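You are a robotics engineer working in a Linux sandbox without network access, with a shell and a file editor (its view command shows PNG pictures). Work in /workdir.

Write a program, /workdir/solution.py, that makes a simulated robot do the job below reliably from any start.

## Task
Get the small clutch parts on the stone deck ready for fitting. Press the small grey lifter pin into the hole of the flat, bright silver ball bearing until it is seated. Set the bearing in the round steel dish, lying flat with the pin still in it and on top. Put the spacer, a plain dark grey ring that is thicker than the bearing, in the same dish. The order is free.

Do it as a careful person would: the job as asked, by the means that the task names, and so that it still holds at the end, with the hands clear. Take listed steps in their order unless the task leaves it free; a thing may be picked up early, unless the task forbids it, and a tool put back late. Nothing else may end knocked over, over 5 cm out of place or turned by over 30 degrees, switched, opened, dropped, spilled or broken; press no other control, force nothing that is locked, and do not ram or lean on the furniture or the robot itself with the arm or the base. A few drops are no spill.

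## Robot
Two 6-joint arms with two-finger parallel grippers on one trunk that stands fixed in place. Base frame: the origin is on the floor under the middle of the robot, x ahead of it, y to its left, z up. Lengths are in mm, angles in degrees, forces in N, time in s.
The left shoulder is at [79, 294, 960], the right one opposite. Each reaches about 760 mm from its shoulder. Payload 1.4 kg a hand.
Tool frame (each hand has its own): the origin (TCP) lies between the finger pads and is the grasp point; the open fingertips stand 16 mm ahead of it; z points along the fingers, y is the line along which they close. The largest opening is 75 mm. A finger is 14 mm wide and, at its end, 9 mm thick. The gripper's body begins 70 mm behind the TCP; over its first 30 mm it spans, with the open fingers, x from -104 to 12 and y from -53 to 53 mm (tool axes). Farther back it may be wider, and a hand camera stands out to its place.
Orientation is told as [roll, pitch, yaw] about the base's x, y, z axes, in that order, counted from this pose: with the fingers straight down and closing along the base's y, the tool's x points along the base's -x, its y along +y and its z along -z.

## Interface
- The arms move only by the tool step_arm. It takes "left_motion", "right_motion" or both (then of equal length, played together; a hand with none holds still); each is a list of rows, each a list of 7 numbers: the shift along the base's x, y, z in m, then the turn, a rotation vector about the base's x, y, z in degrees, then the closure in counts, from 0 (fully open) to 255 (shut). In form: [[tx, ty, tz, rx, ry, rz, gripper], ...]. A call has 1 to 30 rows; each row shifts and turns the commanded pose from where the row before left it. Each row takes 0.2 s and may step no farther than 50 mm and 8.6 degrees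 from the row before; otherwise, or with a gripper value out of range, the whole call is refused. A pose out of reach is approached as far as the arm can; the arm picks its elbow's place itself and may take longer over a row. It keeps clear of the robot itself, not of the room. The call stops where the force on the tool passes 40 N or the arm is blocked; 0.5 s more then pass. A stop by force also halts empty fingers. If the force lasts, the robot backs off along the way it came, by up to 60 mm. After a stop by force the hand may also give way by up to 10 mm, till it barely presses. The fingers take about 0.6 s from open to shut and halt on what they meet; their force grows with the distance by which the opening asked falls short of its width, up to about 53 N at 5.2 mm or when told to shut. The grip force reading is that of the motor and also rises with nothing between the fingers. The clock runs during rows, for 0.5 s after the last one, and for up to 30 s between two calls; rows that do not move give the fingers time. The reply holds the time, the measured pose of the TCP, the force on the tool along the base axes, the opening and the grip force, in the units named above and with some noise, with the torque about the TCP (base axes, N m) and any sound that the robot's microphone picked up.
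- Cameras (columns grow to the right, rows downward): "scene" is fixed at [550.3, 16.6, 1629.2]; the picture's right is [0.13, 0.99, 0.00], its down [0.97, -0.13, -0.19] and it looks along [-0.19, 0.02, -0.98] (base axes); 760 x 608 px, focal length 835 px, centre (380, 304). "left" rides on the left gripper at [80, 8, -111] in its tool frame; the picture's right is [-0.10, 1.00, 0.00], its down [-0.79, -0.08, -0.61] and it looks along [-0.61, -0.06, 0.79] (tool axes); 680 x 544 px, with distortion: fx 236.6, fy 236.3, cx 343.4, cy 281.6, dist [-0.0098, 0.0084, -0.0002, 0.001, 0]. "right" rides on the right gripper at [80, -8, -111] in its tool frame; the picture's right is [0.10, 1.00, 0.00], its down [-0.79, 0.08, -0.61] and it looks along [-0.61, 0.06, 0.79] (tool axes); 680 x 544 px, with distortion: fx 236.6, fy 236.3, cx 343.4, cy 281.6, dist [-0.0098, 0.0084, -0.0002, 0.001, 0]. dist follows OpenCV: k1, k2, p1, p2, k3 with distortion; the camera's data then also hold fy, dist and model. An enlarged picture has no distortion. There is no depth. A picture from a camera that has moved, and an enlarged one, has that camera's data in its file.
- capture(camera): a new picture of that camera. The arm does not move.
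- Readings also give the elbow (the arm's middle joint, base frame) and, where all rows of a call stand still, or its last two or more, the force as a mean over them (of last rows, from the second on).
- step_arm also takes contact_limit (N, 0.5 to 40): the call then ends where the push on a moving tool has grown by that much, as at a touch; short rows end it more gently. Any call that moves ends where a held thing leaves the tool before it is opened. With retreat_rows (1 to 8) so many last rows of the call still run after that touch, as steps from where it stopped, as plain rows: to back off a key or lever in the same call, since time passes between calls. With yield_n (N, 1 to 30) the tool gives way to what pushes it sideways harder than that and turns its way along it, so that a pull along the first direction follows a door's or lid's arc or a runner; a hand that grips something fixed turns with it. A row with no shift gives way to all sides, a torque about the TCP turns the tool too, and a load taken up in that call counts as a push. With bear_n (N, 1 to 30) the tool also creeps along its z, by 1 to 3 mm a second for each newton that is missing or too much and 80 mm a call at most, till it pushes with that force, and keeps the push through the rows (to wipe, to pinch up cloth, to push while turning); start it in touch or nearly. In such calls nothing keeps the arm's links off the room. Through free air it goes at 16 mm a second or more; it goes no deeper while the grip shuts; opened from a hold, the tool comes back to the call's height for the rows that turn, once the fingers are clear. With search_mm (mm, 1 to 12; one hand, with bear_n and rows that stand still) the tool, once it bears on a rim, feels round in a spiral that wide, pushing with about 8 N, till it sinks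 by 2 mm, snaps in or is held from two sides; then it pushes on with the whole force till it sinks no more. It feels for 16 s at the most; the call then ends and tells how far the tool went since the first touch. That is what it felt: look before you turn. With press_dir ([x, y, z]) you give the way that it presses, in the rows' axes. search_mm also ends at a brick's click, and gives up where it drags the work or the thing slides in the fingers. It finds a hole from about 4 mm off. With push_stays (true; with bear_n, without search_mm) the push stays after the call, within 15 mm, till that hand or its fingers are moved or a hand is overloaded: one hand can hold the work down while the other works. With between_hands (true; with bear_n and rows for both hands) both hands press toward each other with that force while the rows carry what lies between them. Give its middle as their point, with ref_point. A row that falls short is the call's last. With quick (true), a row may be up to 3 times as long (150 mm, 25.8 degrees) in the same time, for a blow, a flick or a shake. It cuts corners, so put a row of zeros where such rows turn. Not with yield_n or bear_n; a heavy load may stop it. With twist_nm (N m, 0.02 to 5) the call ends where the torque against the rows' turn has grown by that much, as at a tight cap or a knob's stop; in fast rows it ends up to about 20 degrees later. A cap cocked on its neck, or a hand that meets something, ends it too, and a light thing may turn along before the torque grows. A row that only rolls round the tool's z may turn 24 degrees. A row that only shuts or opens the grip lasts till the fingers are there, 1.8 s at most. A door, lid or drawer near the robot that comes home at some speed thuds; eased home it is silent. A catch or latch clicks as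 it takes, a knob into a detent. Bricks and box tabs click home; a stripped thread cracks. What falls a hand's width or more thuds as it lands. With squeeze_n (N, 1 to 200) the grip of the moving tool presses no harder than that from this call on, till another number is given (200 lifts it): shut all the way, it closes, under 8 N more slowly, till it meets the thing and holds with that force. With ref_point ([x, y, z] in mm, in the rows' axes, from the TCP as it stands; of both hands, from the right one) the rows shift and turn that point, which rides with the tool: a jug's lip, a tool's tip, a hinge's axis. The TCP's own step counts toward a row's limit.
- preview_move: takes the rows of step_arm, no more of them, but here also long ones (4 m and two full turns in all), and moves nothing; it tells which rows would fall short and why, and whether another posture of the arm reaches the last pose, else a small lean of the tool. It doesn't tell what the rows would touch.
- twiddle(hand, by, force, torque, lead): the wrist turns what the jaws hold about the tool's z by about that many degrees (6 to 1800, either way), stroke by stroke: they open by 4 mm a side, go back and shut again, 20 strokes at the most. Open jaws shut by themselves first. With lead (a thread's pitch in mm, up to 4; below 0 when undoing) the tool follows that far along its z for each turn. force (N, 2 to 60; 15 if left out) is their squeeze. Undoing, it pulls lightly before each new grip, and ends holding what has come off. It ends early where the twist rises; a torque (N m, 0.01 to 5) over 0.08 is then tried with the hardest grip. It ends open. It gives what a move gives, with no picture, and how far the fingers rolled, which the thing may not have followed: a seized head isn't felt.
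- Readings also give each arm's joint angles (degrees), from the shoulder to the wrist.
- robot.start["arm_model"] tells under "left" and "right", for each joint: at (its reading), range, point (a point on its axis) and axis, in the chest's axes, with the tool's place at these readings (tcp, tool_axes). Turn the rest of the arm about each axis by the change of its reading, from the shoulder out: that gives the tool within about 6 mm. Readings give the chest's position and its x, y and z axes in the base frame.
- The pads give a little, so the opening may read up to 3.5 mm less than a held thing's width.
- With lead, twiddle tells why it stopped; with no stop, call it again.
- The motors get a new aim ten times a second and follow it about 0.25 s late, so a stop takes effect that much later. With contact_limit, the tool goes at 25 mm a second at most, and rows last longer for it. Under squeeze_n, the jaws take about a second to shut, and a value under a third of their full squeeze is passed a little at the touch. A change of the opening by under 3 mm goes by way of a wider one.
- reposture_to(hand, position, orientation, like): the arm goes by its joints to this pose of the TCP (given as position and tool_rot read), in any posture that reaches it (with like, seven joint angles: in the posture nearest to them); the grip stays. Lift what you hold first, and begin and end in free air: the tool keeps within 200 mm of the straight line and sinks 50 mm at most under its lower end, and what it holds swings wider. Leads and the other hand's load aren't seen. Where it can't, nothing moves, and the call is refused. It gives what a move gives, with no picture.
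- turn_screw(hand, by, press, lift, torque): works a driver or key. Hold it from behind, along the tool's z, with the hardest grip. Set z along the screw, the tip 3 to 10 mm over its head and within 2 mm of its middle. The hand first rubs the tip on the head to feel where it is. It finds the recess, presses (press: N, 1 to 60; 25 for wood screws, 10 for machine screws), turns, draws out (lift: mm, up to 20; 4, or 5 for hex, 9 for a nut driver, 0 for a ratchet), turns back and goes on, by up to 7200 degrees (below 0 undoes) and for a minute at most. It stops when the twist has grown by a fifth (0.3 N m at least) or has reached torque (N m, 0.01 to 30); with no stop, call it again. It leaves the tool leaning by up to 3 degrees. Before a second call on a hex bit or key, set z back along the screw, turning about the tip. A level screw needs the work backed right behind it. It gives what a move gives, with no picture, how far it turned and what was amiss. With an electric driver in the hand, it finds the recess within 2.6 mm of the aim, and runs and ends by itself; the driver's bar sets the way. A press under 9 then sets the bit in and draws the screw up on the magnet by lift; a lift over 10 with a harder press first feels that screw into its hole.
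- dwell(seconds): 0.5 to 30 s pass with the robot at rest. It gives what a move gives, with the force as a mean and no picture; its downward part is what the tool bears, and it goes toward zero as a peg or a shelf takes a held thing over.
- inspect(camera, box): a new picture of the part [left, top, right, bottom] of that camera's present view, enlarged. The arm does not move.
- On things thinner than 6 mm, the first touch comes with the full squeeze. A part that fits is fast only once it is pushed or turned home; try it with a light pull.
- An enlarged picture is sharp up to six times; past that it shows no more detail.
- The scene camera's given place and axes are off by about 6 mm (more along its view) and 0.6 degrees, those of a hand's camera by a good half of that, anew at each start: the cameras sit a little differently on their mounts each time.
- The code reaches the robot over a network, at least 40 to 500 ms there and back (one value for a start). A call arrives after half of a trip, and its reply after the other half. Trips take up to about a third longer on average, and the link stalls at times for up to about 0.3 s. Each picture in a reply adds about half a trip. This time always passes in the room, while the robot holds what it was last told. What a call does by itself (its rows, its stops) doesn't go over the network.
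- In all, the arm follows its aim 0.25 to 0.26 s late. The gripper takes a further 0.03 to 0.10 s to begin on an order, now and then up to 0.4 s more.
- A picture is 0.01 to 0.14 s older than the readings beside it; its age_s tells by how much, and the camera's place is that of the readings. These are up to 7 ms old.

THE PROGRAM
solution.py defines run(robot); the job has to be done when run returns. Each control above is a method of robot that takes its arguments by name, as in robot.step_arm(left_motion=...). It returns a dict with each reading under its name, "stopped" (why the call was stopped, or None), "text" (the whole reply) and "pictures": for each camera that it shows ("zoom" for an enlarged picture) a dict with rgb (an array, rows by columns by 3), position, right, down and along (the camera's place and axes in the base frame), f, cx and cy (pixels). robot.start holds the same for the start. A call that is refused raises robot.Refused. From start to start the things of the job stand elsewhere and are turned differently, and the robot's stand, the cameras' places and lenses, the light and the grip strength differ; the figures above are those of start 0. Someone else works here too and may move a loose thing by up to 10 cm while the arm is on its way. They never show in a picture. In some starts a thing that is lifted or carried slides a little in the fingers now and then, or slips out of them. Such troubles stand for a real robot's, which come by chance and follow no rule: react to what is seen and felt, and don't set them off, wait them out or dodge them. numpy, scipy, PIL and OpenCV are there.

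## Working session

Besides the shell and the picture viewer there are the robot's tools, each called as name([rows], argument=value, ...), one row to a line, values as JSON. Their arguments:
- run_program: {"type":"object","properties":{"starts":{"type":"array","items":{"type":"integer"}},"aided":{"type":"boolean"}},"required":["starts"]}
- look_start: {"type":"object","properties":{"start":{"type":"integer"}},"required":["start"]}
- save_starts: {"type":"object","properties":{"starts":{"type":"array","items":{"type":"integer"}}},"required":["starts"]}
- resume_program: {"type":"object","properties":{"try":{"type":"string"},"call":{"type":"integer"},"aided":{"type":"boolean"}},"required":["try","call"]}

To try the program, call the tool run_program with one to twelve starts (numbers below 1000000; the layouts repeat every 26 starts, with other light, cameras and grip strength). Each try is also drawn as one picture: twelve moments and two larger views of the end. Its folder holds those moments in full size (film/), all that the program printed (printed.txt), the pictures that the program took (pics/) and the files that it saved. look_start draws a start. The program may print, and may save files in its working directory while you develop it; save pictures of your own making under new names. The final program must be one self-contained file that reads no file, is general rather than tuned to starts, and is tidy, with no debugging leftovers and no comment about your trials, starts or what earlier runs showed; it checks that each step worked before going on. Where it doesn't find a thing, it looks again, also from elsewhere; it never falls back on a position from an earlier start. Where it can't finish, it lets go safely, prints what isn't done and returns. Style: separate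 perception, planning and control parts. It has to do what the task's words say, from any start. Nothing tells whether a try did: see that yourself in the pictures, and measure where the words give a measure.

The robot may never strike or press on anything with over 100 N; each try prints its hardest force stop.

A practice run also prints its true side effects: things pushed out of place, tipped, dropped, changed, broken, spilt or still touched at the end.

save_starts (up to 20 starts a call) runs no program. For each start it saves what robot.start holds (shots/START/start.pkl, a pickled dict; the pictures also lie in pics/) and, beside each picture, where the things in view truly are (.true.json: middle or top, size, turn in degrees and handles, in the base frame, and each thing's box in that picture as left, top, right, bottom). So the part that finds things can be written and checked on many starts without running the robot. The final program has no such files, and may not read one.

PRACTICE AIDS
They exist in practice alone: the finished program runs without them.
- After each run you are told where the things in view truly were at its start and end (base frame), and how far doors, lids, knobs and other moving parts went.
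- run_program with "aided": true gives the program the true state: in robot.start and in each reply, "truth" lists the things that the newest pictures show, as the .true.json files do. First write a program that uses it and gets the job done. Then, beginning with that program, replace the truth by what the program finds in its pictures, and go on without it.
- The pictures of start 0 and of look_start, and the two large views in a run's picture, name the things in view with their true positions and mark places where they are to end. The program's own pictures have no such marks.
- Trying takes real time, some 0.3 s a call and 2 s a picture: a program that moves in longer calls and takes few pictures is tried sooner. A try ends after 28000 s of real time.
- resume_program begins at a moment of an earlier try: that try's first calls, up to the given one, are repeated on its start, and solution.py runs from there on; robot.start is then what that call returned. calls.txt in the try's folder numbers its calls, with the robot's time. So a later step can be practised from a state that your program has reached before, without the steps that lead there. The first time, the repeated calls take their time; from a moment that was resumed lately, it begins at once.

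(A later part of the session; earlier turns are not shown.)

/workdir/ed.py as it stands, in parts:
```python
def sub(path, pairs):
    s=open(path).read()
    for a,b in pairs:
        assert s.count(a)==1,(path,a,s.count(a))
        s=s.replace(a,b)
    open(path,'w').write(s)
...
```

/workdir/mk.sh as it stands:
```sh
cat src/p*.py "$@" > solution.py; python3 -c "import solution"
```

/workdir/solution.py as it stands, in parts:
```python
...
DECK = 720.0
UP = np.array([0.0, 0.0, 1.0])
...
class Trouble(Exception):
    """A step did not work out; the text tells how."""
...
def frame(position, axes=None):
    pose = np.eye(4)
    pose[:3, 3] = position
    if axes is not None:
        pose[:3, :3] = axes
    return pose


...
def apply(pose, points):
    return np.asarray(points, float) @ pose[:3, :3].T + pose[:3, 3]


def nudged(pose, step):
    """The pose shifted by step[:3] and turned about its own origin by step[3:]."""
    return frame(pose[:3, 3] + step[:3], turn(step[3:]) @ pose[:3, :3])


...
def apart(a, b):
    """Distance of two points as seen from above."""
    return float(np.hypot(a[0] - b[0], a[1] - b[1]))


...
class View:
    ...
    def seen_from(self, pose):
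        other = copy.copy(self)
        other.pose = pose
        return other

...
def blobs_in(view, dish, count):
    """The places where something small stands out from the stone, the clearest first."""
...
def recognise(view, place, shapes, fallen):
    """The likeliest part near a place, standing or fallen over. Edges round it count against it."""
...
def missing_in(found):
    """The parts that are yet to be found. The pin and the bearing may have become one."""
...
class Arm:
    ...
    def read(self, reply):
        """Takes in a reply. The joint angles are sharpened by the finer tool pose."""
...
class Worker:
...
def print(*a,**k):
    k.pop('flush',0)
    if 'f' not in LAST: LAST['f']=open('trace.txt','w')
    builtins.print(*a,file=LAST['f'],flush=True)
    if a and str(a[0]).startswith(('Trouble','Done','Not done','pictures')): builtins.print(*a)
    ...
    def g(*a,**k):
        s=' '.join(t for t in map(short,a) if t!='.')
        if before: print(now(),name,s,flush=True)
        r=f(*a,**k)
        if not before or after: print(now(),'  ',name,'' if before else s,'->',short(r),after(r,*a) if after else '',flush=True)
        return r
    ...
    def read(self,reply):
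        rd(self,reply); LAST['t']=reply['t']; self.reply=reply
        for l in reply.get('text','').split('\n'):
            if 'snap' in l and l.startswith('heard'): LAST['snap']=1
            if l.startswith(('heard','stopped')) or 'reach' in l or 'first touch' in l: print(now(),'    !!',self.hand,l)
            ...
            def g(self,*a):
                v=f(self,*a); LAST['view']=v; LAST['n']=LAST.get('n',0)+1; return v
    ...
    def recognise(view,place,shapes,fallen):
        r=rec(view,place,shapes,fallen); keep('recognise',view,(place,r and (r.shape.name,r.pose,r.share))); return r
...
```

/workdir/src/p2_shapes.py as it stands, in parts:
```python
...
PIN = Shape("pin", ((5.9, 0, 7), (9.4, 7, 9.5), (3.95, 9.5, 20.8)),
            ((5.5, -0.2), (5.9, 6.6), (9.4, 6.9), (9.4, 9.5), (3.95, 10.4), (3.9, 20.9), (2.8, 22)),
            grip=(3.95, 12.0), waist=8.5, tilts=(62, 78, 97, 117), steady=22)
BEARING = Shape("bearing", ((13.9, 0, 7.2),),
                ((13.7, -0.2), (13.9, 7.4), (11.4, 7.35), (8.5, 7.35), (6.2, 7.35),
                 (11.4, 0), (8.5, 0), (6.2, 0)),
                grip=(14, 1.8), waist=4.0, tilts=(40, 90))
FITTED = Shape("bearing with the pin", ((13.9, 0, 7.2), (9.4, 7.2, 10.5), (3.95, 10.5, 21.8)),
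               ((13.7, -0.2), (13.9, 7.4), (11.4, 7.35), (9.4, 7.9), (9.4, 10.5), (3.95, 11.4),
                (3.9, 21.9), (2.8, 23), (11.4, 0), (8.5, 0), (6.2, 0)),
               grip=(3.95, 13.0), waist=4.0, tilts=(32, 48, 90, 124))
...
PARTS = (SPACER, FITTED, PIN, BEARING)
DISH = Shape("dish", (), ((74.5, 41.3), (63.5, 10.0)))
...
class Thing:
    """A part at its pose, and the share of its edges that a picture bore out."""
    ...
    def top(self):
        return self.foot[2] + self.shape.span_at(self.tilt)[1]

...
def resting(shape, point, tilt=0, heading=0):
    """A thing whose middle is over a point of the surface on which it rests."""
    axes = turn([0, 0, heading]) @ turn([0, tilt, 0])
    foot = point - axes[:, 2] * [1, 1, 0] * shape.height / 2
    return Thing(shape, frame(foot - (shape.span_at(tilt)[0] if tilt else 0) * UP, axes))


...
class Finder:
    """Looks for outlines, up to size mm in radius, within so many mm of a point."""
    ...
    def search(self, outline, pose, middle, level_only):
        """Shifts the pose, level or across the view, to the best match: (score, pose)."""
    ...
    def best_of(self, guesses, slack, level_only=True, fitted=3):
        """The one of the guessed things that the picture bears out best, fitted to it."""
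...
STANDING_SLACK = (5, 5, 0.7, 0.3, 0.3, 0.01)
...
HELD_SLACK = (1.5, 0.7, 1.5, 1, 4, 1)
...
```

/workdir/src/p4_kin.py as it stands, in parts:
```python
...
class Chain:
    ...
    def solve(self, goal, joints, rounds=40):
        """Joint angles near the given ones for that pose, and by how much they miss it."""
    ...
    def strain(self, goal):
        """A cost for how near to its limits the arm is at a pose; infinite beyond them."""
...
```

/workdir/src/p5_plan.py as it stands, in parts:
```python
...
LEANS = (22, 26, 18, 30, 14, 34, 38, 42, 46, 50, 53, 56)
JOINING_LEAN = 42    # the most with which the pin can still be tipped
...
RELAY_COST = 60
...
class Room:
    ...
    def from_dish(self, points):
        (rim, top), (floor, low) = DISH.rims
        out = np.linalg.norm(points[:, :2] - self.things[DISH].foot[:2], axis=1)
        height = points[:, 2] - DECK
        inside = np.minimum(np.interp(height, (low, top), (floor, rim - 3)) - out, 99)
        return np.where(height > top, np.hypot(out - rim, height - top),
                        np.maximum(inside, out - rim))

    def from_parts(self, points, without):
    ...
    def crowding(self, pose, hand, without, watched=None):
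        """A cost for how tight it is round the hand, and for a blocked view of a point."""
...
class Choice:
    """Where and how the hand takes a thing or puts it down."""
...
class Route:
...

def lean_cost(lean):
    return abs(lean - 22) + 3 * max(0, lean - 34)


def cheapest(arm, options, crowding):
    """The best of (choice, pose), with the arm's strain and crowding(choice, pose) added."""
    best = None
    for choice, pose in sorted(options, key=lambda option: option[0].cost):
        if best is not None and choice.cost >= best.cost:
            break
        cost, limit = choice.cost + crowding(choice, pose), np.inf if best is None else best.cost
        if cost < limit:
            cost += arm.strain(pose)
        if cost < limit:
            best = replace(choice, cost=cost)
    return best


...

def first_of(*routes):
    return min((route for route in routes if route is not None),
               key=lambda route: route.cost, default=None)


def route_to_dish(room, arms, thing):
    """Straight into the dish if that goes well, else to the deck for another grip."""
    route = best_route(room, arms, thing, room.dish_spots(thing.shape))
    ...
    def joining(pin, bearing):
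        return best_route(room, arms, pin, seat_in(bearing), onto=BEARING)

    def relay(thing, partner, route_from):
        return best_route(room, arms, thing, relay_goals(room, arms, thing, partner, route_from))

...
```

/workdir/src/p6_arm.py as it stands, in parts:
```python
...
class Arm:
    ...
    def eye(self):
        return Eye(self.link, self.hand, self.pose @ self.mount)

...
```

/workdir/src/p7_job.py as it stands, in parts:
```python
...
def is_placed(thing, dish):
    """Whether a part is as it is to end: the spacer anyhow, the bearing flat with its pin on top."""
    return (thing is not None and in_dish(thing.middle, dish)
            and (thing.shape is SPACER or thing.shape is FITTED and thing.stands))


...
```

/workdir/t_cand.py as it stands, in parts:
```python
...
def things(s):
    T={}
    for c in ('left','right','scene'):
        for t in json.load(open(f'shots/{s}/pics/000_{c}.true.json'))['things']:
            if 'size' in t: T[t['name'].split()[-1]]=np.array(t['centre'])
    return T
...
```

```bash
cd /workdir && cat src/p6*.py; sed -n 1,200p src/p7*.py
```

```text
# ======================================================================================
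# Control: one arm
# ======================================================================================

class Arm:
    """An arm that is moved by its true pose in the deck map's frame.

    The joints' readings have offsets, which the hand camera measures against the map. The
    joints also stop short of their aim, by a lag that friction sets for each direction.
    """

    FRICTION = np.array([0.15, 0.6, 0.22, 0.12, 0.08, 0.1])
    GIVE = 3.28 / np.array([80, 80, 80, 10, 10, 10])    # degrees for 1 N on a lever of 1 mm a degree
    OFFSET_SPREAD = np.array([1, 1, 1, 3, 3, 3, 6, 6, 3])
    FULL_GAP = 75.0

    def __init__(self, link, hand):
        self.link, self.hand = link, hand
        self.chain = Chain(link.start, hand)
        self.read(link.start)
        self.aim = self.joints.copy()
        self.closure = 0
        self.push = 0.0
        self.sag = np.zeros(6)
        self.offsets = np.zeros(6)
        self.anchor = np.eye(4)
        self.sightings = []
        camera = View(link.start["pictures"][hand]).pose
        self.mount = inverse(self.chain.pose(self.joints)) @ camera
        self.held = None    # the thing between the fingers, in the tool's frame

    def read(self, reply):
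        """Takes in a reply. The joint angles are sharpened by the finer tool pose."""
        name = self.hand + "_"
        joints = np.array(reply[name + "joint angles"])[Chain.JOINTS]
        axes = Rotation.from_euler("xyz", reply[name + "tool_rot"], degrees=True).as_matrix()
        pose, slopes = self.chain.pose_and_slopes(joints)
        miss = difference(frame(reply[name + "position"], axes @ FINGERS_DOWN), pose)
        weights = np.array([0.5, 0.5, 0.5, 1, 1, 1])
        slopes = slopes * weights[:, None]
        self.joints = joints + np.linalg.solve(slopes.T @ slopes + np.eye(6),
                                               slopes.T @ (miss * weights))
        self.gap = reply[name + "finger_gap"]

    @property
    def pose(self):
        return self.anchor @ self.chain.pose(self.joints + self.offsets)

    @property
    def eye(self):
        return Eye(self.link, self.hand, self.pose @ self.mount)

    def heading_to(self, point):
        return heading_of(point - self.chain.foot)

    def strain(self, goal):
        return self.chain.strain(inverse(self.anchor) @ goal)

    def miss(self, goal):
        return np.linalg.norm(goal[:3, 3] - self.pose[:3, 3])

    def calibrate_mount(self):
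        """Corrects the camera's place on the hand by where the open fingers show."""
        view = self.eye.close_up(apply(self.pose, [6, 0, 0]), self.gap + 55)
        fingers, share = fingers_in(view.seen_from(self.mount), self.gap)
        if share > 0.7:
            self.mount = inverse(fingers) @ self.mount
        return share > 0.7

    def calibrate(self, camera):
        """Fits the joint offsets to the camera poses seen, and the anchor to the newest."""
        self.sightings = self.sightings[-11:] + [(self.joints.copy(), camera)]
        to_tool = inverse(self.mount)

        def misses(x):
            steps = [difference(seen @ to_tool, frame(x[6:]) @ self.chain.pose(joints + x[:6]))
                     / [1, 1, 1, 0.25, 0.25, 0.25] for joints, seen in self.sightings]
            return np.concatenate(steps + [x / self.OFFSET_SPREAD])

        self.offsets = least_squares(misses, np.r_[self.offsets, 0, 0, 0], max_nfev=6).x[:6]
        self.anchor = camera @ to_tool @ inverse(self.chain.pose(self.joints + self.offsets))

    def send(self, aims):
        """Plays joint aims as rows of the tool."""
        rows, pose = [], self.chain.pose(self.aim)
        for aim in aims:
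            step = difference(self.chain.pose(aim), pose)
            parts = 1 + int(max(np.linalg.norm(step[:3]) / 48, np.linalg.norm(step[3:]) / 8.3))
            rows += [[*(step / parts / [1000, 1000, 1000, 1, 1, 1]).tolist(), self.closure]] * parts
            pose = nudged(pose, step)
        for first in range(0, len(rows), 30):
            reply = self.link.call("step_arm", **{self.hand + "_motion": rows[first:first + 30]})
            self.read(reply)
            if reply["stopped"] or "out of reach" in reply["text"]:
                self.aim, self.push = self.joints.copy(), 0.0
                raise Trouble("the %s arm was stopped: %s" % (self.hand, reply["stopped"] or "out of reach"))
        self.aim = aims[-1].copy()

    def follow(self, legs, speed):
        """Straight legs (pose, downward push in N) that start and end gently, at so many mm/s.

        Each joint's aim is ahead by its lag, and by the give with which it makes the push.
        Returns by how much the joints fall short at the end.
        """
        start, path, pushes = self.pose, [self.joints + self.offsets], [self.push]
        for goal, push in legs:
            step = difference(goal, start)
            length = max(np.linalg.norm(step[:3]), 5 * np.linalg.norm(step[3:]))
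            count = int(max(4, 1 + 1.3 * length / (0.2 * speed), abs(push - pushes[-1])))
            shares = (1 - np.cos(np.pi * np.arange(1, count + 1) / count)) / 2
            for share in shares:
                pose = inverse(self.anchor) @ nudged(start, share * step)
                joints, miss = self.chain.solve(pose, path[-1])
                path.append(joints)
            if miss > 18:
                raise Trouble("a pose is out of the %s arm's reach" % self.hand)
            start = goal
            pushes += list(pushes[-1] + shares * (push - pushes[-1]))
        rises = np.array([self.chain.pose_and_slopes(joints)[1][2] for joints in path])
        path = np.array(path) - self.offsets
        travel = np.diff(path, axis=0)
        way = np.sign(travel) * np.clip(np.abs(travel).sum(axis=0) / 0.15, 0, 1)
        aims = (path + self.sag + self.FRICTION * np.vstack([way[0], way])
                - np.array(pushes)[:, None] * rises * self.GIVE)
        self.send([*aims, aims[-1]])
        self.push = pushes[-1]
        return path[-1] - self.joints

    def move(self, goal, speed):
        """A move through free air. What it falls short by teaches the sag."""
        self.sag += 0.5 * np.clip(self.follow([(goal, 0)], speed), -1.5, 1.5)

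    def settle(self, goal, tolerance, tries=5):
        """Moves to a pose close by, and again while the joints stick too far off it."""
        for _ in range(tries):
            self.move(goal, 25)
            if self.miss(goal) < tolerance:
                return

    def open_to(self, gap):
        self.closure = int(round(np.clip(255 * (1 - gap / self.FULL_GAP), 0, 255)))
        self.send([self.aim] * 4)

    def shut(self):
        self.closure = 255
        self.send([self.aim] * 8)


# ======================================================================================
# Control: looking, taking, pressing and putting down
# ======================================================================================

class Worker:
    """Both arms and the cameras, with what has been seen on the deck."""

    LOOKOUTS = ((520, 90, 22), (480, 200, 8), (520, 290, 22), (500, 120, 12))    # x, aside, lean

    def __init__(self, robot):
        self.link = Link(robot)
        self.arms = [Arm(self.link, "left"), Arm(self.link, "right")]
        self.scene = Eye(self.link, "scene")
        self.map = None
        self.room = None
        self.things = {}
        self.letdowns = []    # sightings that a closer look did not bear out

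    # ---- getting about

    @staticmethod
    def drawn_in(arm, heading):
        """A pose near the shoulder, high over everything on the deck."""
        return frame(on_deck(arm.chain.foot + 280 * level(heading), 230), hand_axes(heading, 18))

    def parked(self, arm):
        return self.drawn_in(arm, 10 * np.sign(arm.chain.foot[1]))

    def park(self, arm):
        """Takes the hand up and aside, out of the scene camera's way."""
        parked = self.parked(arm)
        if arm.miss(parked) < 40:
            return
        height = arm.pose[2, 3] - DECK
        if height < 75:
            arm.move(raised(arm.pose, 90 - height), 70)
        if height < 190:
            arm.move(self.drawn_in(arm, arm.heading_to(arm.pose[:3, 3])), 170)
        arm.move(parked, 190)

    def reach_out(self, arm, goal):
        """Brings an empty hand to a pose over the deck, straight out from the shoulder."""
        for other in self.arms:
            if other is not arm:
                self.park(other)
        if arm.pose[2, 3] < DECK + 190:
            self.park(arm)
        arm.move(self.drawn_in(arm, arm.heading_to(goal[:3, 3])), 190)
        arm.move(raised(goal, 30), 150)
        arm.move(goal, 50)

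    # ---- looking

    def orient(self, arm):
        """Corrects the arm's pose by the deck's grain. Returns the picture, at that pose."""
        view = arm.eye.wide()
        camera = self.map.camera_pose(view, rough=not arm.sightings)
        if camera is not None:
            arm.calibrate(camera)
        return view.seen_from(arm.pose @ arm.mount)

    def go_to_lookout(self, arm, x, aside, lean):
        point = on_deck((x, aside * np.sign(arm.chain.foot[1])), 120)
        self.reach_out(arm, tips_at(point, arm.heading_to(point), lean))

    def get_ready(self, arm):
        """Finds out how a hand and its camera truly stand."""
        for lookout, gap in zip(self.LOOKOUTS, (50, 40, 60, 45)):
            arm.open_to(gap)
            self.go_to_lookout(arm, *lookout)
            if arm.calibrate_mount():
                self.orient(arm)
            if arm.sightings:
                return
        raise Trouble("the %s hand's camera does not recognise the fingers and the deck" % arm.hand)

    def places_in(self, eye, view, dish):
        """Where parts may be. The dish's floor glares, so it gets a picture of its own."""
        places = []
        if dish is not None and view.shows(view.pixels(dish.foot), 10):
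            close_up = eye.close_up(dish.foot + DISH_FLOOR * UP, 190)
            places = [place for place in blobs_in(close_up, dish, 4) if in_dish(place, dish)]
        return places + [place for place in blobs_in(view, dish, 20) if place[0] > self.map.front - 45
                         and min(apart(place, arm.chain.foot) for arm in self.arms) < 780]

    def gather(self, eye, view, found, near=None):
        """Adds the missing parts that a camera shows to those found: the plain cases first."""
        def is_new(place):
            return all(apart(place, thing.middle) > 13 for shape, thing in found.items() if shape in PARTS)

        def merit(thing):
            letdowns = sum(other.shape is thing.shape and apart(other.middle, thing.middle) < 8
                           for other in self.letdowns)
            return thing.share - 0.08 * (letdowns + (not thing.stands))

        places = [place for place in self.places_in(eye, view, found.get(DISH))
                  if near is None or apart(place, near) < 135]
        doubtful = []
        for place in places[:11]:
            if missing_in(found) and is_new(place):
                close_up = eye.close_up(place + 6 * UP, 75)
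                thing = recognise(close_up, place, PARTS, fallen=False)
                if merit(thing) > SURE + 0.1 and thing.shape in missing_in(found):
                    found[thing.shape] = thing
                else:
                    doubtful.append((thing, close_up, place))
        for thing, close_up, place in sorted(doubtful, key=lambda case: -merit(case[0])):
            if missing_in(found) and is_new(place):
                plainly_stands = merit(thing) > SURE and thing.shape in missing_in(found)
                if not plainly_stands and self.room is not None and self.room.is_open(place):
                    thing = max(thing, recognise(close_up, place, missing_in(found), fallen=True), key=merit)
                needed = SURE - (0.17 if in_dish(place, found.get(DISH)) else 0.08)
                if merit(thing) > needed and thing.shape in missing_in(found):
                    found[thing.shape] = thing

    def survey(self):
        """Finds the dish and all parts: from above, and with the hand cameras if need be."""
        def take_in(eye, view):
            dish = found.get(DISH) or find_dish(view)
            if dish is not None:
                found[DISH] = dish
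            self.gather(eye, view, found)

        def view_from_above():
            for arm in self.arms:
                self.park(arm)
            return self.scene.wide()

        found, scene = {}, view_from_above()
        self.map = DeckMap(scene, np.inf if self.map is None else self.map.front)
        for arm in self.arms:
            if not arm.sightings:
                self.get_ready(arm)
        if any(arm.miss(self.parked(arm)) > 40 for arm in self.arms):
            scene = view_from_above()
        take_in(self.scene, scene)
        for lookout in self.LOOKOUTS[:3]:
            for arm in reversed(self.arms):
                if DISH not in found or missing_in(found):
                    arm.open_to(arm.FULL_GAP)
                    self.go_to_lookout(arm, *lookout)
                    view = self.orient(arm)
                    take_in(arm.eye, view)
        self.things = found
        if DISH not in found or missing_in(found):
            raise Trouble("the %s is not to be found" % (missing_in(found) or [DISH])[0].name)
        self.room = Room(scene, found, self.map.front)

    def see(self, arm, thing, within):
        """The thing as the hand's camera shows it near its last place, or None."""
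        finder = Finder(arm.eye.close_up(thing.middle, 50 + 2 * within), thing.middle, within)
        if finder.view.eye[2] < thing.bottom + 45:
            seen = finder.best_of([thing], GRAZING_SLACK, level_only=False)
        elif thing.stands:
            seen = finder.best_of([thing], STANDING_SLACK)
        else:
            place = surface_at(thing.middle, self.things[DISH])
            guesses = [resting(thing.shape, place, tilt, heading_of(thing.axis) + turned)
                       for tilt in thing.shape.tilts for turned in (-12, 0, 12)]
            seen = finder.best_of([thing, resting(thing.shape, place)] + guesses, LYING_SLACK)
        return seen if seen.share > SURE - (0.07 if thing.stands else 0.17) else None

    def check_grip(self, arm):
        """Looks at what the hand holds, which may have slid or turned in the fingers."""
        held = arm.held
        if arm.gap < 3:
            raise Trouble("the %s has slipped out of the fingers" % held.shape.name)
        view = arm.eye.close_up(apply(arm.pose, held.middle), 65).seen_from(arm.mount)
        finder = Finder(view, held.middle, 10)
        seen = finder.best_of([held], HELD_SLACK, level_only=False)
        if seen.share < SURE + 0.1:
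            turned = [held.moved_by(frame([0, 0, 10], turn([0, angle, 0])) @ frame([0, 0, -10]))
                      for angle in range(-40, 41, 8)]
            other = finder.best_of(turned, (5, 1, 5, 2, 6, 2), level_only=False)
            if other.share > max(seen.share + 0.05, SURE):
                seen = other
        if seen.share > SURE - 0.1:
            arm.held = seen

    # ---- handling

    def take(self, route):
        """Grips a thing, correcting the hand by sight on the way down where the view is free."""
        def look(thing, within):
            seen = self.see(arm, thing, within)
            if seen is None and self.room.sight_gap(arm.pose, thing.middle, [thing.shape]) > 5:
                self.letdowns.append(thing)
                raise Trouble("the %s is not where it was" % thing.shape.name)
            return seen or thing

        def grip(thing):
            return grip_pose(thing, route.pick.heading, route.pick.lean)

        arm, thing = route.arm, route.thing
        width = width_of(thing)
        arm.open_to(width + 17)
        self.reach_out(arm, raised(grip(thing), 55))
        self.orient(arm)
```

```bash
cd /workdir && sed -n 200,480p src/p7*.py; cat debug.py
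```

```text
        self.orient(arm)
        thing = look(thing, 10)
        arm.settle(raised(grip(thing), 18), 2.0)
        self.orient(arm)
        thing = look(thing, 5)
        for _ in range(4):
            arm.settle(grip(thing), 1.3)
            thing = look(thing, 5)
            if arm.miss(grip(thing)) < 1.8:
                break
        held = thing.moved_by(inverse(arm.pose))
        arm.shut()
        if not (0.7 * width - 2 < arm.gap < width + 2 if thing.stands else arm.gap > 4):
            raise Trouble("the fingers did not close on the %s as they should" % thing.shape.name)
        arm.held = held.moved_by(frame([0, -held.middle[1], 0]))
        del self.things[thing.shape]
        self.check_grip(arm)

    def carry(self, arm, goal):
        """Lifts the held thing clear of all that is in the way and takes it over a pose."""
        start = raised(arm.pose, goal[2, 3] - arm.pose[2, 3])
        lift = self.room.lift_for(start, goal, hand_points(arm.gap), arm.held)
        if arm.pose[2, 3] < start[2, 3] + lift - 4:
            arm.move(raised(start, lift), 45)
        arm.move(raised(goal, lift), 90)

    def lower(self, arm, put):
        """Sets the held thing down on the spot under it, lets go and lifts the hand."""
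        lean = lean_for(arm.held) if put.lean is None else put.lean
        self.check_grip(arm)
        goal = put_pose(arm.held, put.spot, put.heading, lean)
        if put.lean is None and not arm.held.moved_by(goal).stands:
            raise Trouble("the %s has turned in the fingers" % arm.held.shape.name)
        arm.settle(raised(goal, 9), 2.5)
        for depth in (1.0, 2.5, 4.0):
            arm.follow([(raised(goal, -depth), 0)], 12)
            if arm.pose[2, 3] < goal[2, 3] + 1.0:
                break
        if arm.pose[2, 3] > goal[2, 3] + 6:
            raise Trouble("the %s does not come down on its place" % arm.held.shape.name)
        arm.held = None
        arm.open_to(arm.gap + 16)
        arm.move(raised(arm.pose, 60), 45)

    def put_down(self, arm, put):
        self.carry(arm, put_pose(arm.held, put.spot, put.heading, put.lean))
        self.orient(arm)
        self.lower(arm, put)

    def deliver(self, arm):
        """Puts the held thing in the dish, or on the deck for another grip to take it there."""
        for _ in range(3):
            put = best_put(self.room, arm, arm.held, self.room.dish_spots(arm.held.shape))
            if put is None or put.cost > RELAY_COST:
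                relays = relays_to_dish(self.room, self.arms, arm.held.moved_by(arm.pose))
                relay = best_put(self.room, arm, arm.held, relays)
                if relay is not None and (put is None or relay.cost < put.cost):
                    return self.put_down(arm, relay)
            if put is None:
                raise Trouble("there is no place in reach for the %s" % arm.held.shape.name)
            self.carry(arm, put_pose(arm.held, put.spot, put.heading))
            dish = find_dish(self.orient(arm)) or find_dish(self.scene.wide())
            if dish is None:
                raise Trouble("the dish is not where it was")
            if apart(dish.foot, self.things[DISH].foot) < 6:
                return self.lower(arm, put)
            shift = frame(dish.foot - self.things[DISH].foot)
            self.things.update({shape: thing.moved_by(shift) for shape, thing in self.things.items()
                                if in_dish(thing.middle, self.things[DISH])})
        raise Trouble("the dish does not stay in its place")

    def bring_pin_over_bearing(self, arm):
        """Carries the pin over the bearing, also if that has been moved. Returns the heading."""
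        for _ in range(5):
            bearing, lean = self.things[BEARING], lean_for(arm.held)
            put = best_put(self.room, arm, arm.held, seat_in(bearing), onto=BEARING)
            if put is None or not bearing.stands or not 0 < lean < JOINING_LEAN + 5:
                raise Trouble("the pin cannot be brought over the bearing in this grip")
            self.carry(arm, put_pose(arm.held, put.spot, put.heading))
            view = self.orient(arm)
            self.check_grip(arm)
            seen = self.see(arm, bearing, 8)
            if seen is None:
                self.find_again(arm, view, BEARING)
                continue
            self.things[BEARING] = seen
            if abs(lean_for(arm.held) - lean) < 4:
                return put.heading
        raise Trouble("the bearing and the pin do not stay in their places")

    def find_again(self, arm, view, shape):
        """Looks round for a part that has gone from its place, without moving the arm."""
        found = {other: thing for other, thing in self.things.items() if other is not shape}
        found[arm.held.shape] = arm.held.moved_by(arm.pose)
        near = self.things[shape].foot
        self.gather(self.scene, self.scene.wide(), found, near)
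        self.gather(arm.eye, view, found, near)
        if shape not in found:
            raise Trouble("the %s is not where it was" % shape.name)
        self.things[shape] = found[shape]

    def work_in(self, arm, heading):
        """Slides the tipped pin over the hole until its low edge catches, and rights it.

        Tells whether the pin then stands in the mouth of the hole.
        """
        def pose(ahead, height, tip):
            return tipped_pose(arm.held, self.things[BEARING], heading, ahead, height, tip)

        for _ in range(3):
            arm.settle(pose(-4, 6, 9), 1.5, 3)
            bearing = self.see(arm, self.things[BEARING], 6)
            if bearing is None:
                return False
            self.things[BEARING] = bearing
            if apart(pose(-4, 6, 9)[:3, 3], arm.pose[:3, 3]) < 1.8:
                break
        arm.follow([(pose(-4, -1, 9), 0), (pose(-4, -1, 9), 3), (pose(4, -2, 9), 3),
                    (pose(3, -2, 3), 3.5), (pose(1, -2, 0), 4)], 10)
        return apply(arm.pose, arm.held.foot)[2] < bearing.foot[2] + BEARING_TOP - 1

    def press_home(self, arm):
        """Presses the held pin down, harder each time, until it snaps into its seat."""
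        for force in (8, 12, 17, 24):
            if not self.link.heard_snap:
                arm.follow([(raised(arm.pose, -2), force), (raised(arm.pose, -3), force)], 10)

    def lifts_bearing(self, arm):
        """Lifts the pin, and tells whether the bearing comes along."""
        arm.follow([(arm.pose, 0), (raised(arm.pose, 20), 0)], 25)
        view = arm.eye.close_up(apply(arm.pose, arm.held.foot), 75)
        left = Finder(view, self.things[BEARING].middle, 10).best_of([self.things[BEARING]], STANDING_SLACK)
        fitted = Thing(FITTED, arm.held.pose @ frame(-UP))
        fitted = Finder(view.seen_from(arm.mount), fitted.middle, 8).best_of([fitted], HELD_SLACK, False)
        if fitted.share < left.share or fitted.share < SURE and not self.link.heard_snap:
            return False
        arm.held = fitted
        del self.things[BEARING]
        return True

    def fit_pin(self, arm):
        """Presses the held pin into the bearing, which then hangs on it."""
        for _ in range(8):
            heading = self.bring_pin_over_bearing(arm)
            self.link.heard_snap = False
            if self.work_in(arm, heading):
                self.press_home(arm)
            if self.lifts_bearing(arm):
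                if not self.link.heard_snap:
                    under = surface_at(apply(arm.pose, arm.held.foot), self.things[DISH])
                    arm.move(raised(put_pose(arm.held, under, heading), 3), 15)
                    self.press_home(arm)
                return
        raise Trouble("the pin does not go into the bearing")

    def set_aside(self, arm):
        """Puts the held thing on the deck close by, upright if the hand can."""
        held = arm.held.moved_by(arm.pose)
        put = None
        if held.stands:
            spots = self.room.deck_spots(held.shape, lambda spots: (
                np.linalg.norm(spots - on_deck(held.middle), axis=1)
                + np.maximum(np.linalg.norm(spots - on_deck(arm.chain.foot), axis=1) - 530, 0)), 8)
            put = best_put(self.room, arm, arm.held, list(enumerate(spots)))
        put = put or best_release(arm, arm.held, releases_near(self.room, arm, held))
        if put is None:
            raise Trouble("there is no place in reach for the %s" % held.shape.name)
        self.put_down(arm, put)

    def let_go(self):
        """Sets down whatever is still held, and opens the hands."""
        for arm in self.arms:
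            try:
                if arm.held is not None and arm.gap > 3:
                    self.set_aside(arm)
            finally:
                arm.held = None
                if arm.closure == 255:
                    arm.open_to(arm.gap + 16)

    def withdraw(self):
        """Ends with empty hands, clear of everything."""
        for step in [self.let_go] + [partial(self.park, arm) for arm in self.arms]:
            try:
                step()
            except Trouble as trouble:
                print("Trouble: %s." % trouble)


# ======================================================================================
# The job
# ======================================================================================

ROUNDS = 20
TROUBLES_IN_A_ROW = 5


def is_placed(thing, dish):
    """Whether a part is as it is to end: the spacer anyhow, the bearing flat with its pin on top."""
    return (thing is not None and in_dish(thing.middle, dish)
            and (thing.shape is SPACER or thing.shape is FITTED and thing.stands))


def still_to_do(worker):
    """What the last survey showed to be undone."""
    things, undone = worker.things, []
    if not is_placed(things.get(SPACER), things.get(DISH)):
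        undone.append("the spacer is not seen in the dish")
    if not worker.link.heard_snap:
        undone.append("the pin has not snapped into the bearing")
    if not is_placed(things.get(FITTED), things.get(DISH)):
        undone.append("the bearing is not seen lying flat in the dish with the pin on top")
    return undone


def take_by(worker, route, thing):
    if route is None:
        worker.letdowns.append(thing)
        raise Trouble("the %s is out of reach" % thing.shape.name)
    worker.take(route)


def stand_up(worker, thing):
    route = route_to_right(worker.room, worker.arms, thing)
    take_by(worker, route, thing)
    worker.set_aside(route.arm)


def move_to_dish(worker, thing):
    route = route_to_dish(worker.room, worker.arms, thing)
    take_by(worker, route, thing)
    if thing.shape is FITTED:
        worker.press_home(route.arm)
    worker.deliver(route.arm)


def join_pin_and_bearing(worker, setbacks):
    route, direct = route_to_join(worker.room, worker.arms, setbacks)
    take_by(worker, route, worker.things[PIN])
    if direct:
        worker.fit_pin(route.arm)
        worker.deliver(route.arm)
    else:
        worker.put_down(route.arm, route.put)


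def next_step(worker, setbacks):
    """Does the next thing that the last survey calls for. Tells whether there was one."""
    things = worker.things
    left = [things[shape] for shape in PARTS if shape in things and not is_placed(things[shape], things[DISH])]
    fallen = [thing for thing in left if not thing.stands]
    if fallen:
        stand_up(worker, fallen[0])
    elif left and left[0].shape in (SPACER, FITTED):
        move_to_dish(worker, left[0])
    elif left:
        join_pin_and_bearing(worker, setbacks)
    return bool(left)


def run(robot):
    worker = Worker(robot)
    troubles = []
    for rounds_left in range(ROUNDS, -1, -1):
        try:
            worker.let_go()
            worker.survey()
            if rounds_left == 0 or not next_step(worker, len(troubles)):
                break
            troubles.clear()
        except Trouble as trouble:
            print("Trouble: %s." % trouble)
            troubles.append(trouble)
            if len(troubles) == TROUBLES_IN_A_ROW:
                break
    worker.withdraw()
    undone = still_to_do(worker)
    print("Not done: %s." % "; ".join(undone) if undone
          else "Done: the bearing with its pin, and the spacer, are in the dish.")


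# ---- development logging
import pickle, time, functools
np.set_printoptions(precision=1,suppress=True,linewidth=200)
LOG=[]; LAST={}
import builtins
def print(*a,**k):
    k.pop('flush',0)
    if 'f' not in LAST: LAST['f']=open('trace.txt','w')
    builtins.print(*a,file=LAST['f'],flush=True)
    if a and str(a[0]).startswith(('Trouble','Done','Not done','pictures')): builtins.print(*a)
def keep(tag,v,extra=None): LOG.append((tag,v.pose,v.focal,v.centre,v.distortion,cv2.imencode('.jpg',v.rgb.astype(np.uint8),[cv2.IMWRITE_JPEG_QUALITY,97])[1].ravel(),extra))
def short(x):
    if isinstance(x,Thing): return f"<{x.shape.name[:14]} {x.foot} t{x.tilt:.0f} s{x.share:.2f}>"
    if isinstance(x,Arm): return x.hand
    if isinstance(x,Shape): return x.name
    if isinstance(x,Choice): return f"[c{x.cost:.0f} {x.spot} h{x.heading:.0f} l{x.lean}]"
    if isinstance(x,Route): return f"R(c{x.cost:.0f} {x.arm.hand} {short(x.thing)} {short(x.pick)} {short(x.put)})"
    if isinstance(x,np.ndarray): return str(x[:3,3]) if x.shape==(4,4) else str(x) if x.size<7 else '.'
    if isinstance(x,(int,float,str,bool,np.bool_,np.floating)) or x is None: return f"{x:.1f}" if isinstance(x,float) else str(x)
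    return '.'
def now(): return f"{LAST.get('t',0):6.1f}"
def trace(owner,name,before=False,after=None):
    f=owner[name] if isinstance(owner,dict) else getattr(owner,name)
    def g(*a,**k):
        s=' '.join(t for t in map(short,a) if t!='.')
        if before: print(now(),name,s,flush=True)
        r=f(*a,**k)
        if not before or after: print(now(),'  ',name,'' if before else s,'->',short(r),after(r,*a) if after else '',flush=True)
        return r
    if isinstance(owner,dict): owner[name]=g
    else: setattr(owner,name,g)
def patch():
    G=globals()
    rd=Arm.read
    def read(self,reply):
        rd(self,reply); LAST['t']=reply['t']; self.reply=reply
        for l in reply.get('text','').split('\n'):
            if 'snap' in l and l.startswith('heard'): LAST['snap']=1
            if l.startswith(('heard','stopped')) or 'reach' in l or 'first touch' in l: print(now(),'    !!',self.hand,l)
    Arm.read=read
    for n in ('wide','close_up'):
        def mk(f):
            def g(self,*a):
                v=f(self,*a); LAST['view']=v; LAST['n']=LAST.get('n',0)+1; return v
            return g
        setattr(Eye,n,mk(getattr(Eye,n)))
    rec=G['recognise']
    def recognise(view,place,shapes,fallen):
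        r=rec(view,place,shapes,fallen); keep('recognise',view,(place,r and (r.shape.name,r.pose,r.share))); return r
    G['recognise']=recognise
    bo=Finder.best_of
    def best_of(self,guesses,slack,level_only=True,fitted=3):
        r=bo(self,guesses,slack,level_only,fitted)
        if not level_only: print(now(),'      held',r.shape.name,'d',difference(r.pose,guesses[len(guesses)//2].pose),f'lean {lean_for(r):.1f} s{r.share:.2f}'); keep('held',self.view,(r.shape.name,r.pose,r.share))
        return r
    Finder.best_of=best_of
    cp=DeckMap.camera_pose
    def camera_pose(self,view,rough):
        r=cp(self,view,rough); print(now(),'      fix',None if r is None else difference(r,view.pose),f'z {view.eye[2]-DECK:.0f} front {self.front:.0f}')
        if r is None: keep('nofix',view)
        return r
    DeckMap.camera_pose=camera_pose
    def after_see(r,w,arm,thing,within): keep('see',LAST['view'],(thing.shape.name,thing.pose,within,r and (r.pose,r.share))); return f'#{len(LOG)-1}'
    trace(G,'recognise',after=lambda r,*a:f'#{len(LOG)-1}'); trace(G,'find_dish')
    for n in ('survey','take','deliver','put_down','fit_pin','find_again','set_aside'):
        if hasattr(Worker,n): trace(Worker,n,True)
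    trace(Worker,'see',after=after_see)
    trace(Worker,'work_in',after=lambda r,w,arm,h:f"off {(apply(arm.pose,arm.held.foot)-w.things[BEARING].foot)@turn([0,0,h])}")
    trace(Worker,'lifts_bearing'); trace(Arm,'calibrate_mount')
    fo=Arm.follow
    def follow(self,legs,speed):
        r=fo(self,legs,speed)
        if legs[-1][1]: print(now(),'      pushed',legs[-1][1],'foot',apply(self.pose,self.held.foot) if self.held else None,'miss',difference(self.pose,legs[-1][0]),'F',self.reply[self.hand+'_wrist_force'])
        elif speed<=25: print(now(),'         miss',difference(self.pose,legs[-1][0])[:3],'sag',(self.sag*10).round().astype(int),'elbow %.0f'%self.joints[2],'F',self.reply[self.hand+'_wrist_force'])
        return r
    Arm.follow=follow
    ot=Arm.open_to
    def open_to(self,gap):
        ot(self,gap); print(now(),'      open_to',self.hand,round(gap),'gap',self.gap,'at',self.pose[:3,3],'corner z %.1f'%(min(apply(self.pose,[x,0,15.7])[2] for x in(-6.5,6.5))-DECK))
    Arm.open_to=open_to
    sh=Arm.shut
    def shut(self):
        p=self.pose; sh(self); print(now(),'      shut',self.hand,'gap',self.gap,'moved',difference(self.pose,p)[:3],'corner z %.1f'%(min(apply(self.pose,[x,0,15.7])[2] for x in(-6.5,6.5))-DECK))
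    Arm.shut=shut
    lw=Worker.lower
    def lower(self,arm,put):
        h=arm.held; print(now(),'   lower',short(put)); lw(self,arm,put)
    Worker.lower=lower
patch()
_run=run
def run(robot):
    t0=time.time()
    try: _run(robot)
    finally:
        pickle.dump(LOG,open('log.pkl','wb')); print('pictures',LAST.get('n'),'real',round(time.time()-t0))
```

```bash
cd /workdir && cp -r src old/src_030 && python3 - <<'E'
p='src/p0_geom.py'
s=open(p).read()
doc='''"""Presses the lifter pin into the ball bearing, and puts both and the spacer in the dish.

The job goes in rounds: survey the deck, do the next thing that the survey calls for, and
survey again, so that a part that has slipped or been moved is simply found anew. The file
runs from geometry through perception, planning and control to the job itself.
Lengths are in mm, angles in degrees and forces in N.
"""

'''
if not s.startswith('"""'):
    open(p,'w').write(doc+s)
E
sh mk.sh; python3 -m pyflakes solution.py 2>&1 | head; awk 'length>110' solution.py | wc -l; awk '{ if (length>100) n++ } END {print n}' solution.py
python3 - <<'E'
import ast,re,collections
s=open('/workdir/solution.py').read()
t=ast.parse(s)
names=set()
for n in ast.walk(t):
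    if isinstance(n,(ast.FunctionDef,ast.ClassDef)): names.add(n.name)
    if isinstance(n,ast.Name) and isinstance(n.ctx,ast.Store): names.add(n.id)
    if isinstance(n,ast.Attribute) and isinstance(n.ctx,ast.Store): names.add(n.attr)
    if isinstance(n,ast.alias): names.add(n.asname or n.name)
print([n for n in names if len(re.findall(r'\b'+re.escape(n)+r'\b',s))<2])
# unused arguments and locals
for f in ast.walk(t):
    if isinstance(f,ast.FunctionDef):
        loads={n.id for n in ast.walk(f) if isinstance(n,ast.Name) and isinstance(n.ctx,ast.Load)}
        st={n.id for n in ast.walk(f) if isinstance(n,ast.Name) and isinstance(n.ctx,ast.Store)}|{a.arg for a in f.args.args}
        u=[x for x in st-loads if x not in('_','self')]
        if u: print(f.name,u)
print(re.findall(r'open\(|pickle|truth|print\(',s))
E
grep -n -i -E "trial|earlier|start [0-9]|debug|TODO" solution.py; grep -n -B3 -A1 "^# ====" solution.py | head -120 | grep -c .
```

```text
python3.13: No module named pyflakes
1
22
['run']
['open(', 'open(', 'print(', 'print(', 'print(']
71
```

```bash
cd /workdir && awk 'length>104 {print FILENAME": "FNR": "$0}' src/p*.py; python3 - <<'E'
import glob
fs=sorted(glob.glob('/workdir/src/p*.py'))
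for i,p in enumerate(fs):
    s=open(p).read().strip('\n')+'\n'
    if i: s='\n\n'+s
    open(p,'w').write(s)
E
sh mk.sh; python3 - <<'E'
import re
s=open('/workdir/solution.py').read()
print(len(re.findall(r'\n\n\n\n',s)), len(re.findall(r'[^\n]\n\n# ====',s)), len(re.findall(r' \n',s)))
E
```

```text
src/p2_shapes.py: 195:     whole, part = (normals.T @ (normals * weights[:, None]) for weights in (lengths, lengths * borne_out))
src/p5_plan.py: 206:     return cheapest(arm, options, lambda _, pose: room.crowding(pose, hand, [thing.shape], thing.middle))
src/p5_plan.py: 227:             if not goals or best is not None and lean_cost(lean) + min(g[0] for g in goals) >= best.cost:
src/p6_arm.py: 98:                 raise Trouble("the %s arm was stopped: %s" % (self.hand, reply["stopped"] or "out of reach"))
src/p7_job.py: 91:             return all(apart(place, thing.middle) > 13 for shape, thing in found.items() if shape in PARTS)
src/p7_job.py: 113:                     thing = max(thing, recognise(close_up, place, missing_in(found), fallen=True), key=merit)
src/p7_job.py: 331:         left = Finder(view, self.things[BEARING].middle, 10).best_of([self.things[BEARING]], STANDING_SLACK)
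src/p7_job.py: 333:         fitted = Finder(view.seen_from(arm.mount), fitted.middle, 8).best_of([fitted], HELD_SLACK, False)
src/p7_job.py: 449:     left = [things[shape] for shape in PARTS if shape in things and not is_placed(things[shape], things[DISH])]
0 0 0
```

```bash
cd /workdir && cat ed.py; awk 'length>100 {print FILENAME": "FNR": "$0}' src/p*.py
```

```text
def sub(path, pairs):
    s=open(path).read()
    for a,b in pairs:
        assert s.count(a)==1,(path,a,s.count(a))
        s=s.replace(a,b)
    open(path,'w').write(s)
def between(path,a,b,new):
    s=open(path).read(); i=s.index(a); j=s.index(b,i) if b else len(s)
    open(path,'w').write(s[:i]+new+s[j:])
src/p2_shapes.py: 193:     """The share of an outline's length that is borne out. Edges of one direction alone count little."""
src/p2_shapes.py: 195:     whole, part = (normals.T @ (normals * weights[:, None]) for weights in (lengths, lengths * borne_out))
src/p2_shapes.py: 278:     _, pose = Finder(view, np.zeros(3), 9, gap / 2 + 35).search(outline, np.eye(4), np.zeros(3), False)
src/p4_kin.py: 60:         joints, miss = self.solve(goal, np.array([side * outward, 40, 90, 20, 90, -side * roll]), 15)
src/p5_plan.py: 134:         way = np.vstack([apply(nudged(start, share * step), body) for share in np.linspace(0, 1, 40)])
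src/p5_plan.py: 137:             gaps = self.from_dish(points), self.from_parts(points, [held.shape]), points[:, 2] - DECK
src/p5_plan.py: 206:     return cheapest(arm, options, lambda _, pose: room.crowding(pose, hand, [thing.shape], thing.middle))
src/p5_plan.py: 227:             if not goals or best is not None and lean_cost(lean) + min(g[0] for g in goals) >= best.cost:
src/p5_plan.py: 234:             if put is not None and (best is None or lean_cost(lean) + pick.cost + put.cost < best.cost):
src/p5_plan.py: 253:     return [(RELAY_COST + (600 if route is None else route.cost) + 0.03 * apart(spot, thing.foot), spot)
src/p5_plan.py: 296:         route = first_of(route, relay(bearing, pin, lambda spot: joining(pin, resting(BEARING, spot))))
src/p5_plan.py: 298:         route = first_of(route, relay(pin, bearing, lambda spot: joining(resting(PIN, spot), bearing)))
src/p5_plan.py: 314:                 cost = 0.3 * (swing_cost + room.crowding(pose, hand, [thing.shape]) + arm.strain(pose))
src/p6_arm.py: 15:     GIVE = 3.28 / np.array([80, 80, 80, 10, 10, 10])    # degrees for 1 N on a lever of 1 mm a degree
src/p6_arm.py: 98:                 raise Trouble("the %s arm was stopped: %s" % (self.hand, reply["stopped"] or "out of reach"))
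src/p7_job.py: 85:         return places + [place for place in blobs_in(view, dish, 20) if place[0] > self.map.front - 45
src/p7_job.py: 91:             return all(apart(place, thing.middle) > 13 for shape, thing in found.items() if shape in PARTS)
src/p7_job.py: 113:                     thing = max(thing, recognise(close_up, place, missing_in(found), fallen=True), key=merit)
src/p7_job.py: 331:         left = Finder(view, self.things[BEARING].middle, 10).best_of([self.things[BEARING]], STANDING_SLACK)
src/p7_job.py: 333:         fitted = Finder(view.seen_from(arm.mount), fitted.middle, 8).best_of([fitted], HELD_SLACK, False)
src/p7_job.py: 398:     """Whether a part is as it is to end: the spacer anyhow, the bearing flat with its pin on top."""
src/p7_job.py: 449:     left = [things[shape] for shape in PARTS if shape in things and not is_placed(things[shape], things[DISH])]
```

```bash
cd /workdir && python3 - <<'E'
from ed import sub
sub('src/p2_shapes.py',[
('''"""The share of an outline's length that is borne out. Edges of one direction alone count little."""''',
 '''"""The share of an outline that is borne out. Edges of one direction alone count little."""'''),
('''    whole, part = (normals.T @ (normals * weights[:, None]) for weights in (lengths, lengths * borne_out))
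''','''    whole, part = (normals.T @ (normals * weights[:, None])
                   for weights in (lengths, lengths * borne_out))
'''),
('''    _, pose = Finder(view, np.zeros(3), 9, gap / 2 + 35).search(outline, np.eye(4), np.zeros(3), False)
''','''    finder = Finder(view, np.zeros(3), 9, gap / 2 + 35)
    _, pose = finder.search(outline, np.eye(4), np.zeros(3), level_only=False)
''')])
sub('src/p4_kin.py',[
('''        joints, miss = self.solve(goal, np.array([side * outward, 40, 90, 20, 90, -side * roll]), 15)
''','''        guess = np.array([side * outward, 40, 90, 20, 90, -side * roll])
        joints, miss = self.solve(goal, guess, 15)
''')])
sub('src/p5_plan.py',[
('''        way = np.vstack([apply(nudged(start, share * step), body) for share in np.linspace(0, 1, 40)])
''','''        way = np.vstack([apply(nudged(start, s * step), body) for s in np.linspace(0, 1, 40)])
'''),
('''            gaps = self.from_dish(points), self.from_parts(points, [held.shape]), points[:, 2] - DECK
''','''            gaps = (self.from_dish(points), self.from_parts(points, [held.shape]),
                    points[:, 2] - DECK)
'''),
('''    return cheapest(arm, options, lambda _, pose: room.crowding(pose, hand, [thing.shape], thing.middle))
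''','''    return cheapest(arm, options, lambda _, pose: room.crowding(
        pose, hand, [thing.shape], thing.middle))
'''),
('''    best = None
    for lean in LEANS if onto is None else LEANS[:LEANS.index(JOINING_LEAN) + 1]:
        for arm in arms:
            if not goals or best is not None and lean_cost(lean) + min(g[0] for g in goals) >= best.cost:
                continue
''','''    best, least = None, min((cost for cost, _ in goals), default=np.inf)
    for lean in LEANS if onto is None else LEANS[:LEANS.index(JOINING_LEAN) + 1]:
        for arm in arms:
            if lean_cost(lean) + least >= (np.inf if best is None else best.cost):
                continue
'''),
('''            if put is not None and (best is None or lean_cost(lean) + pick.cost + put.cost < best.cost):
                best = Route(lean_cost(lean) + pick.cost + put.cost, arm, thing, pick, put)
''','''            if put is not None:
                cost = lean_cost(lean) + pick.cost + put.cost
                best = first_of(best, Route(cost, arm, thing, pick, put))
'''),
('''def first_of(*routes):
    return min((route for route in routes if route is not None),
               key=lambda route: route.cost, default=None)


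''',''),
('''def lean_cost(lean):''','''def first_of(*routes):
    """The cheapest of the routes that exist, or None."""
    return min((route for route in routes if route is not None),
               key=lambda route: route.cost, default=None)


def lean_cost(lean):'''),
('''    return [(RELAY_COST + (600 if route is None else route.cost) + 0.03 * apart(spot, thing.foot), spot)
            for route, spot in routes]
''','''    return [(RELAY_COST + (600 if route is None else route.cost) + 0.03 * apart(spot, thing.foot),
             spot) for route, spot in routes]
'''),
('''        route = first_of(route, relay(bearing, pin, lambda spot: joining(pin, resting(BEARING, spot))))
''','''        nearer = relay(bearing, pin, lambda spot: joining(pin, resting(BEARING, spot)))
        route = first_of(route, nearer)
'''),
('''        route = first_of(route, relay(pin, bearing, lambda spot: joining(resting(PIN, spot), bearing)))
''','''        nearer = relay(pin, bearing, lambda spot: joining(resting(PIN, spot), bearing))
        route = first_of(route, nearer)
'''),
('''                cost = 0.3 * (swing_cost + room.crowding(pose, hand, [thing.shape]) + arm.strain(pose))
                if np.isfinite(cost):
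                    releases.append(Choice(cost, spot, heading, lean))
''','''                cost = swing_cost + room.crowding(pose, hand, [thing.shape]) + arm.strain(pose)
                if np.isfinite(cost):
                    releases.append(Choice(0.3 * cost, spot, heading, lean))
''')])
sub('src/p6_arm.py',[
('''    GIVE = 3.28 / np.array([80, 80, 80, 10, 10, 10])    # degrees for 1 N on a lever of 1 mm a degree
''','''    GIVE = 3.28 / np.array([80, 80, 80, 10, 10, 10])    # degrees for 1 N at 1 mm a degree
'''),
('''                raise Trouble("the %s arm was stopped: %s" % (self.hand, reply["stopped"] or "out of reach"))
''','''                why = reply["stopped"] or "out of reach"
                raise Trouble("the %s arm was stopped: %s" % (self.hand, why))
''')])
sub('src/p7_job.py',[
('''        return places + [place for place in blobs_in(view, dish, 20) if place[0] > self.map.front - 45
''','''        return places + [place for place in blobs_in(view, dish, 20)
                         if place[0] > self.map.front - 45
'''),
('''            return all(apart(place, thing.middle) > 13 for shape, thing in found.items() if shape in PARTS)
''','''            return all(apart(place, found[shape].middle) > 13 for shape in PARTS if shape in found)
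'''),
('''                    thing = max(thing, recognise(close_up, place, missing_in(found), fallen=True), key=merit)
''','''                    fallen = recognise(close_up, place, missing_in(found), fallen=True)
                    thing = max(thing, fallen, key=merit)
'''),
('''        left = Finder(view, self.things[BEARING].middle, 10).best_of([self.things[BEARING]], STANDING_SLACK)
        fitted = Thing(FITTED, arm.held.pose @ frame(-UP))
        fitted = Finder(view.seen_from(arm.mount), fitted.middle, 8).best_of([fitted], HELD_SLACK, False)
''','''        left, fitted = self.things[BEARING], Thing(FITTED, arm.held.pose @ frame(-UP))
        left = Finder(view, left.middle, 10).best_of([left], STANDING_SLACK)
        finder = Finder(view.seen_from(arm.mount), fitted.middle, 8)
        fitted = finder.best_of([fitted], HELD_SLACK, level_only=False)
'''),
('''"""Whether a part is as it is to end: the spacer anyhow, the bearing flat with its pin on top."""''',
 '''"""Whether a part is in the dish; the bearing also has to lie flat with its pin on top."""'''),
('''    left = [things[shape] for shape in PARTS if shape in things and not is_placed(things[shape], things[DISH])]
''','''    left = [things[shape] for shape in PARTS
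            if shape in things and not is_placed(things[shape], things[DISH])]
''')])
E
sh mk.sh; awk 'length>100' solution.py | wc -l; wc -l solution.py; md5sum solution.py
```

```text
0
1751 solution.py
27607b2e7f5fc7565633db61b28d35e4  solution.py
```

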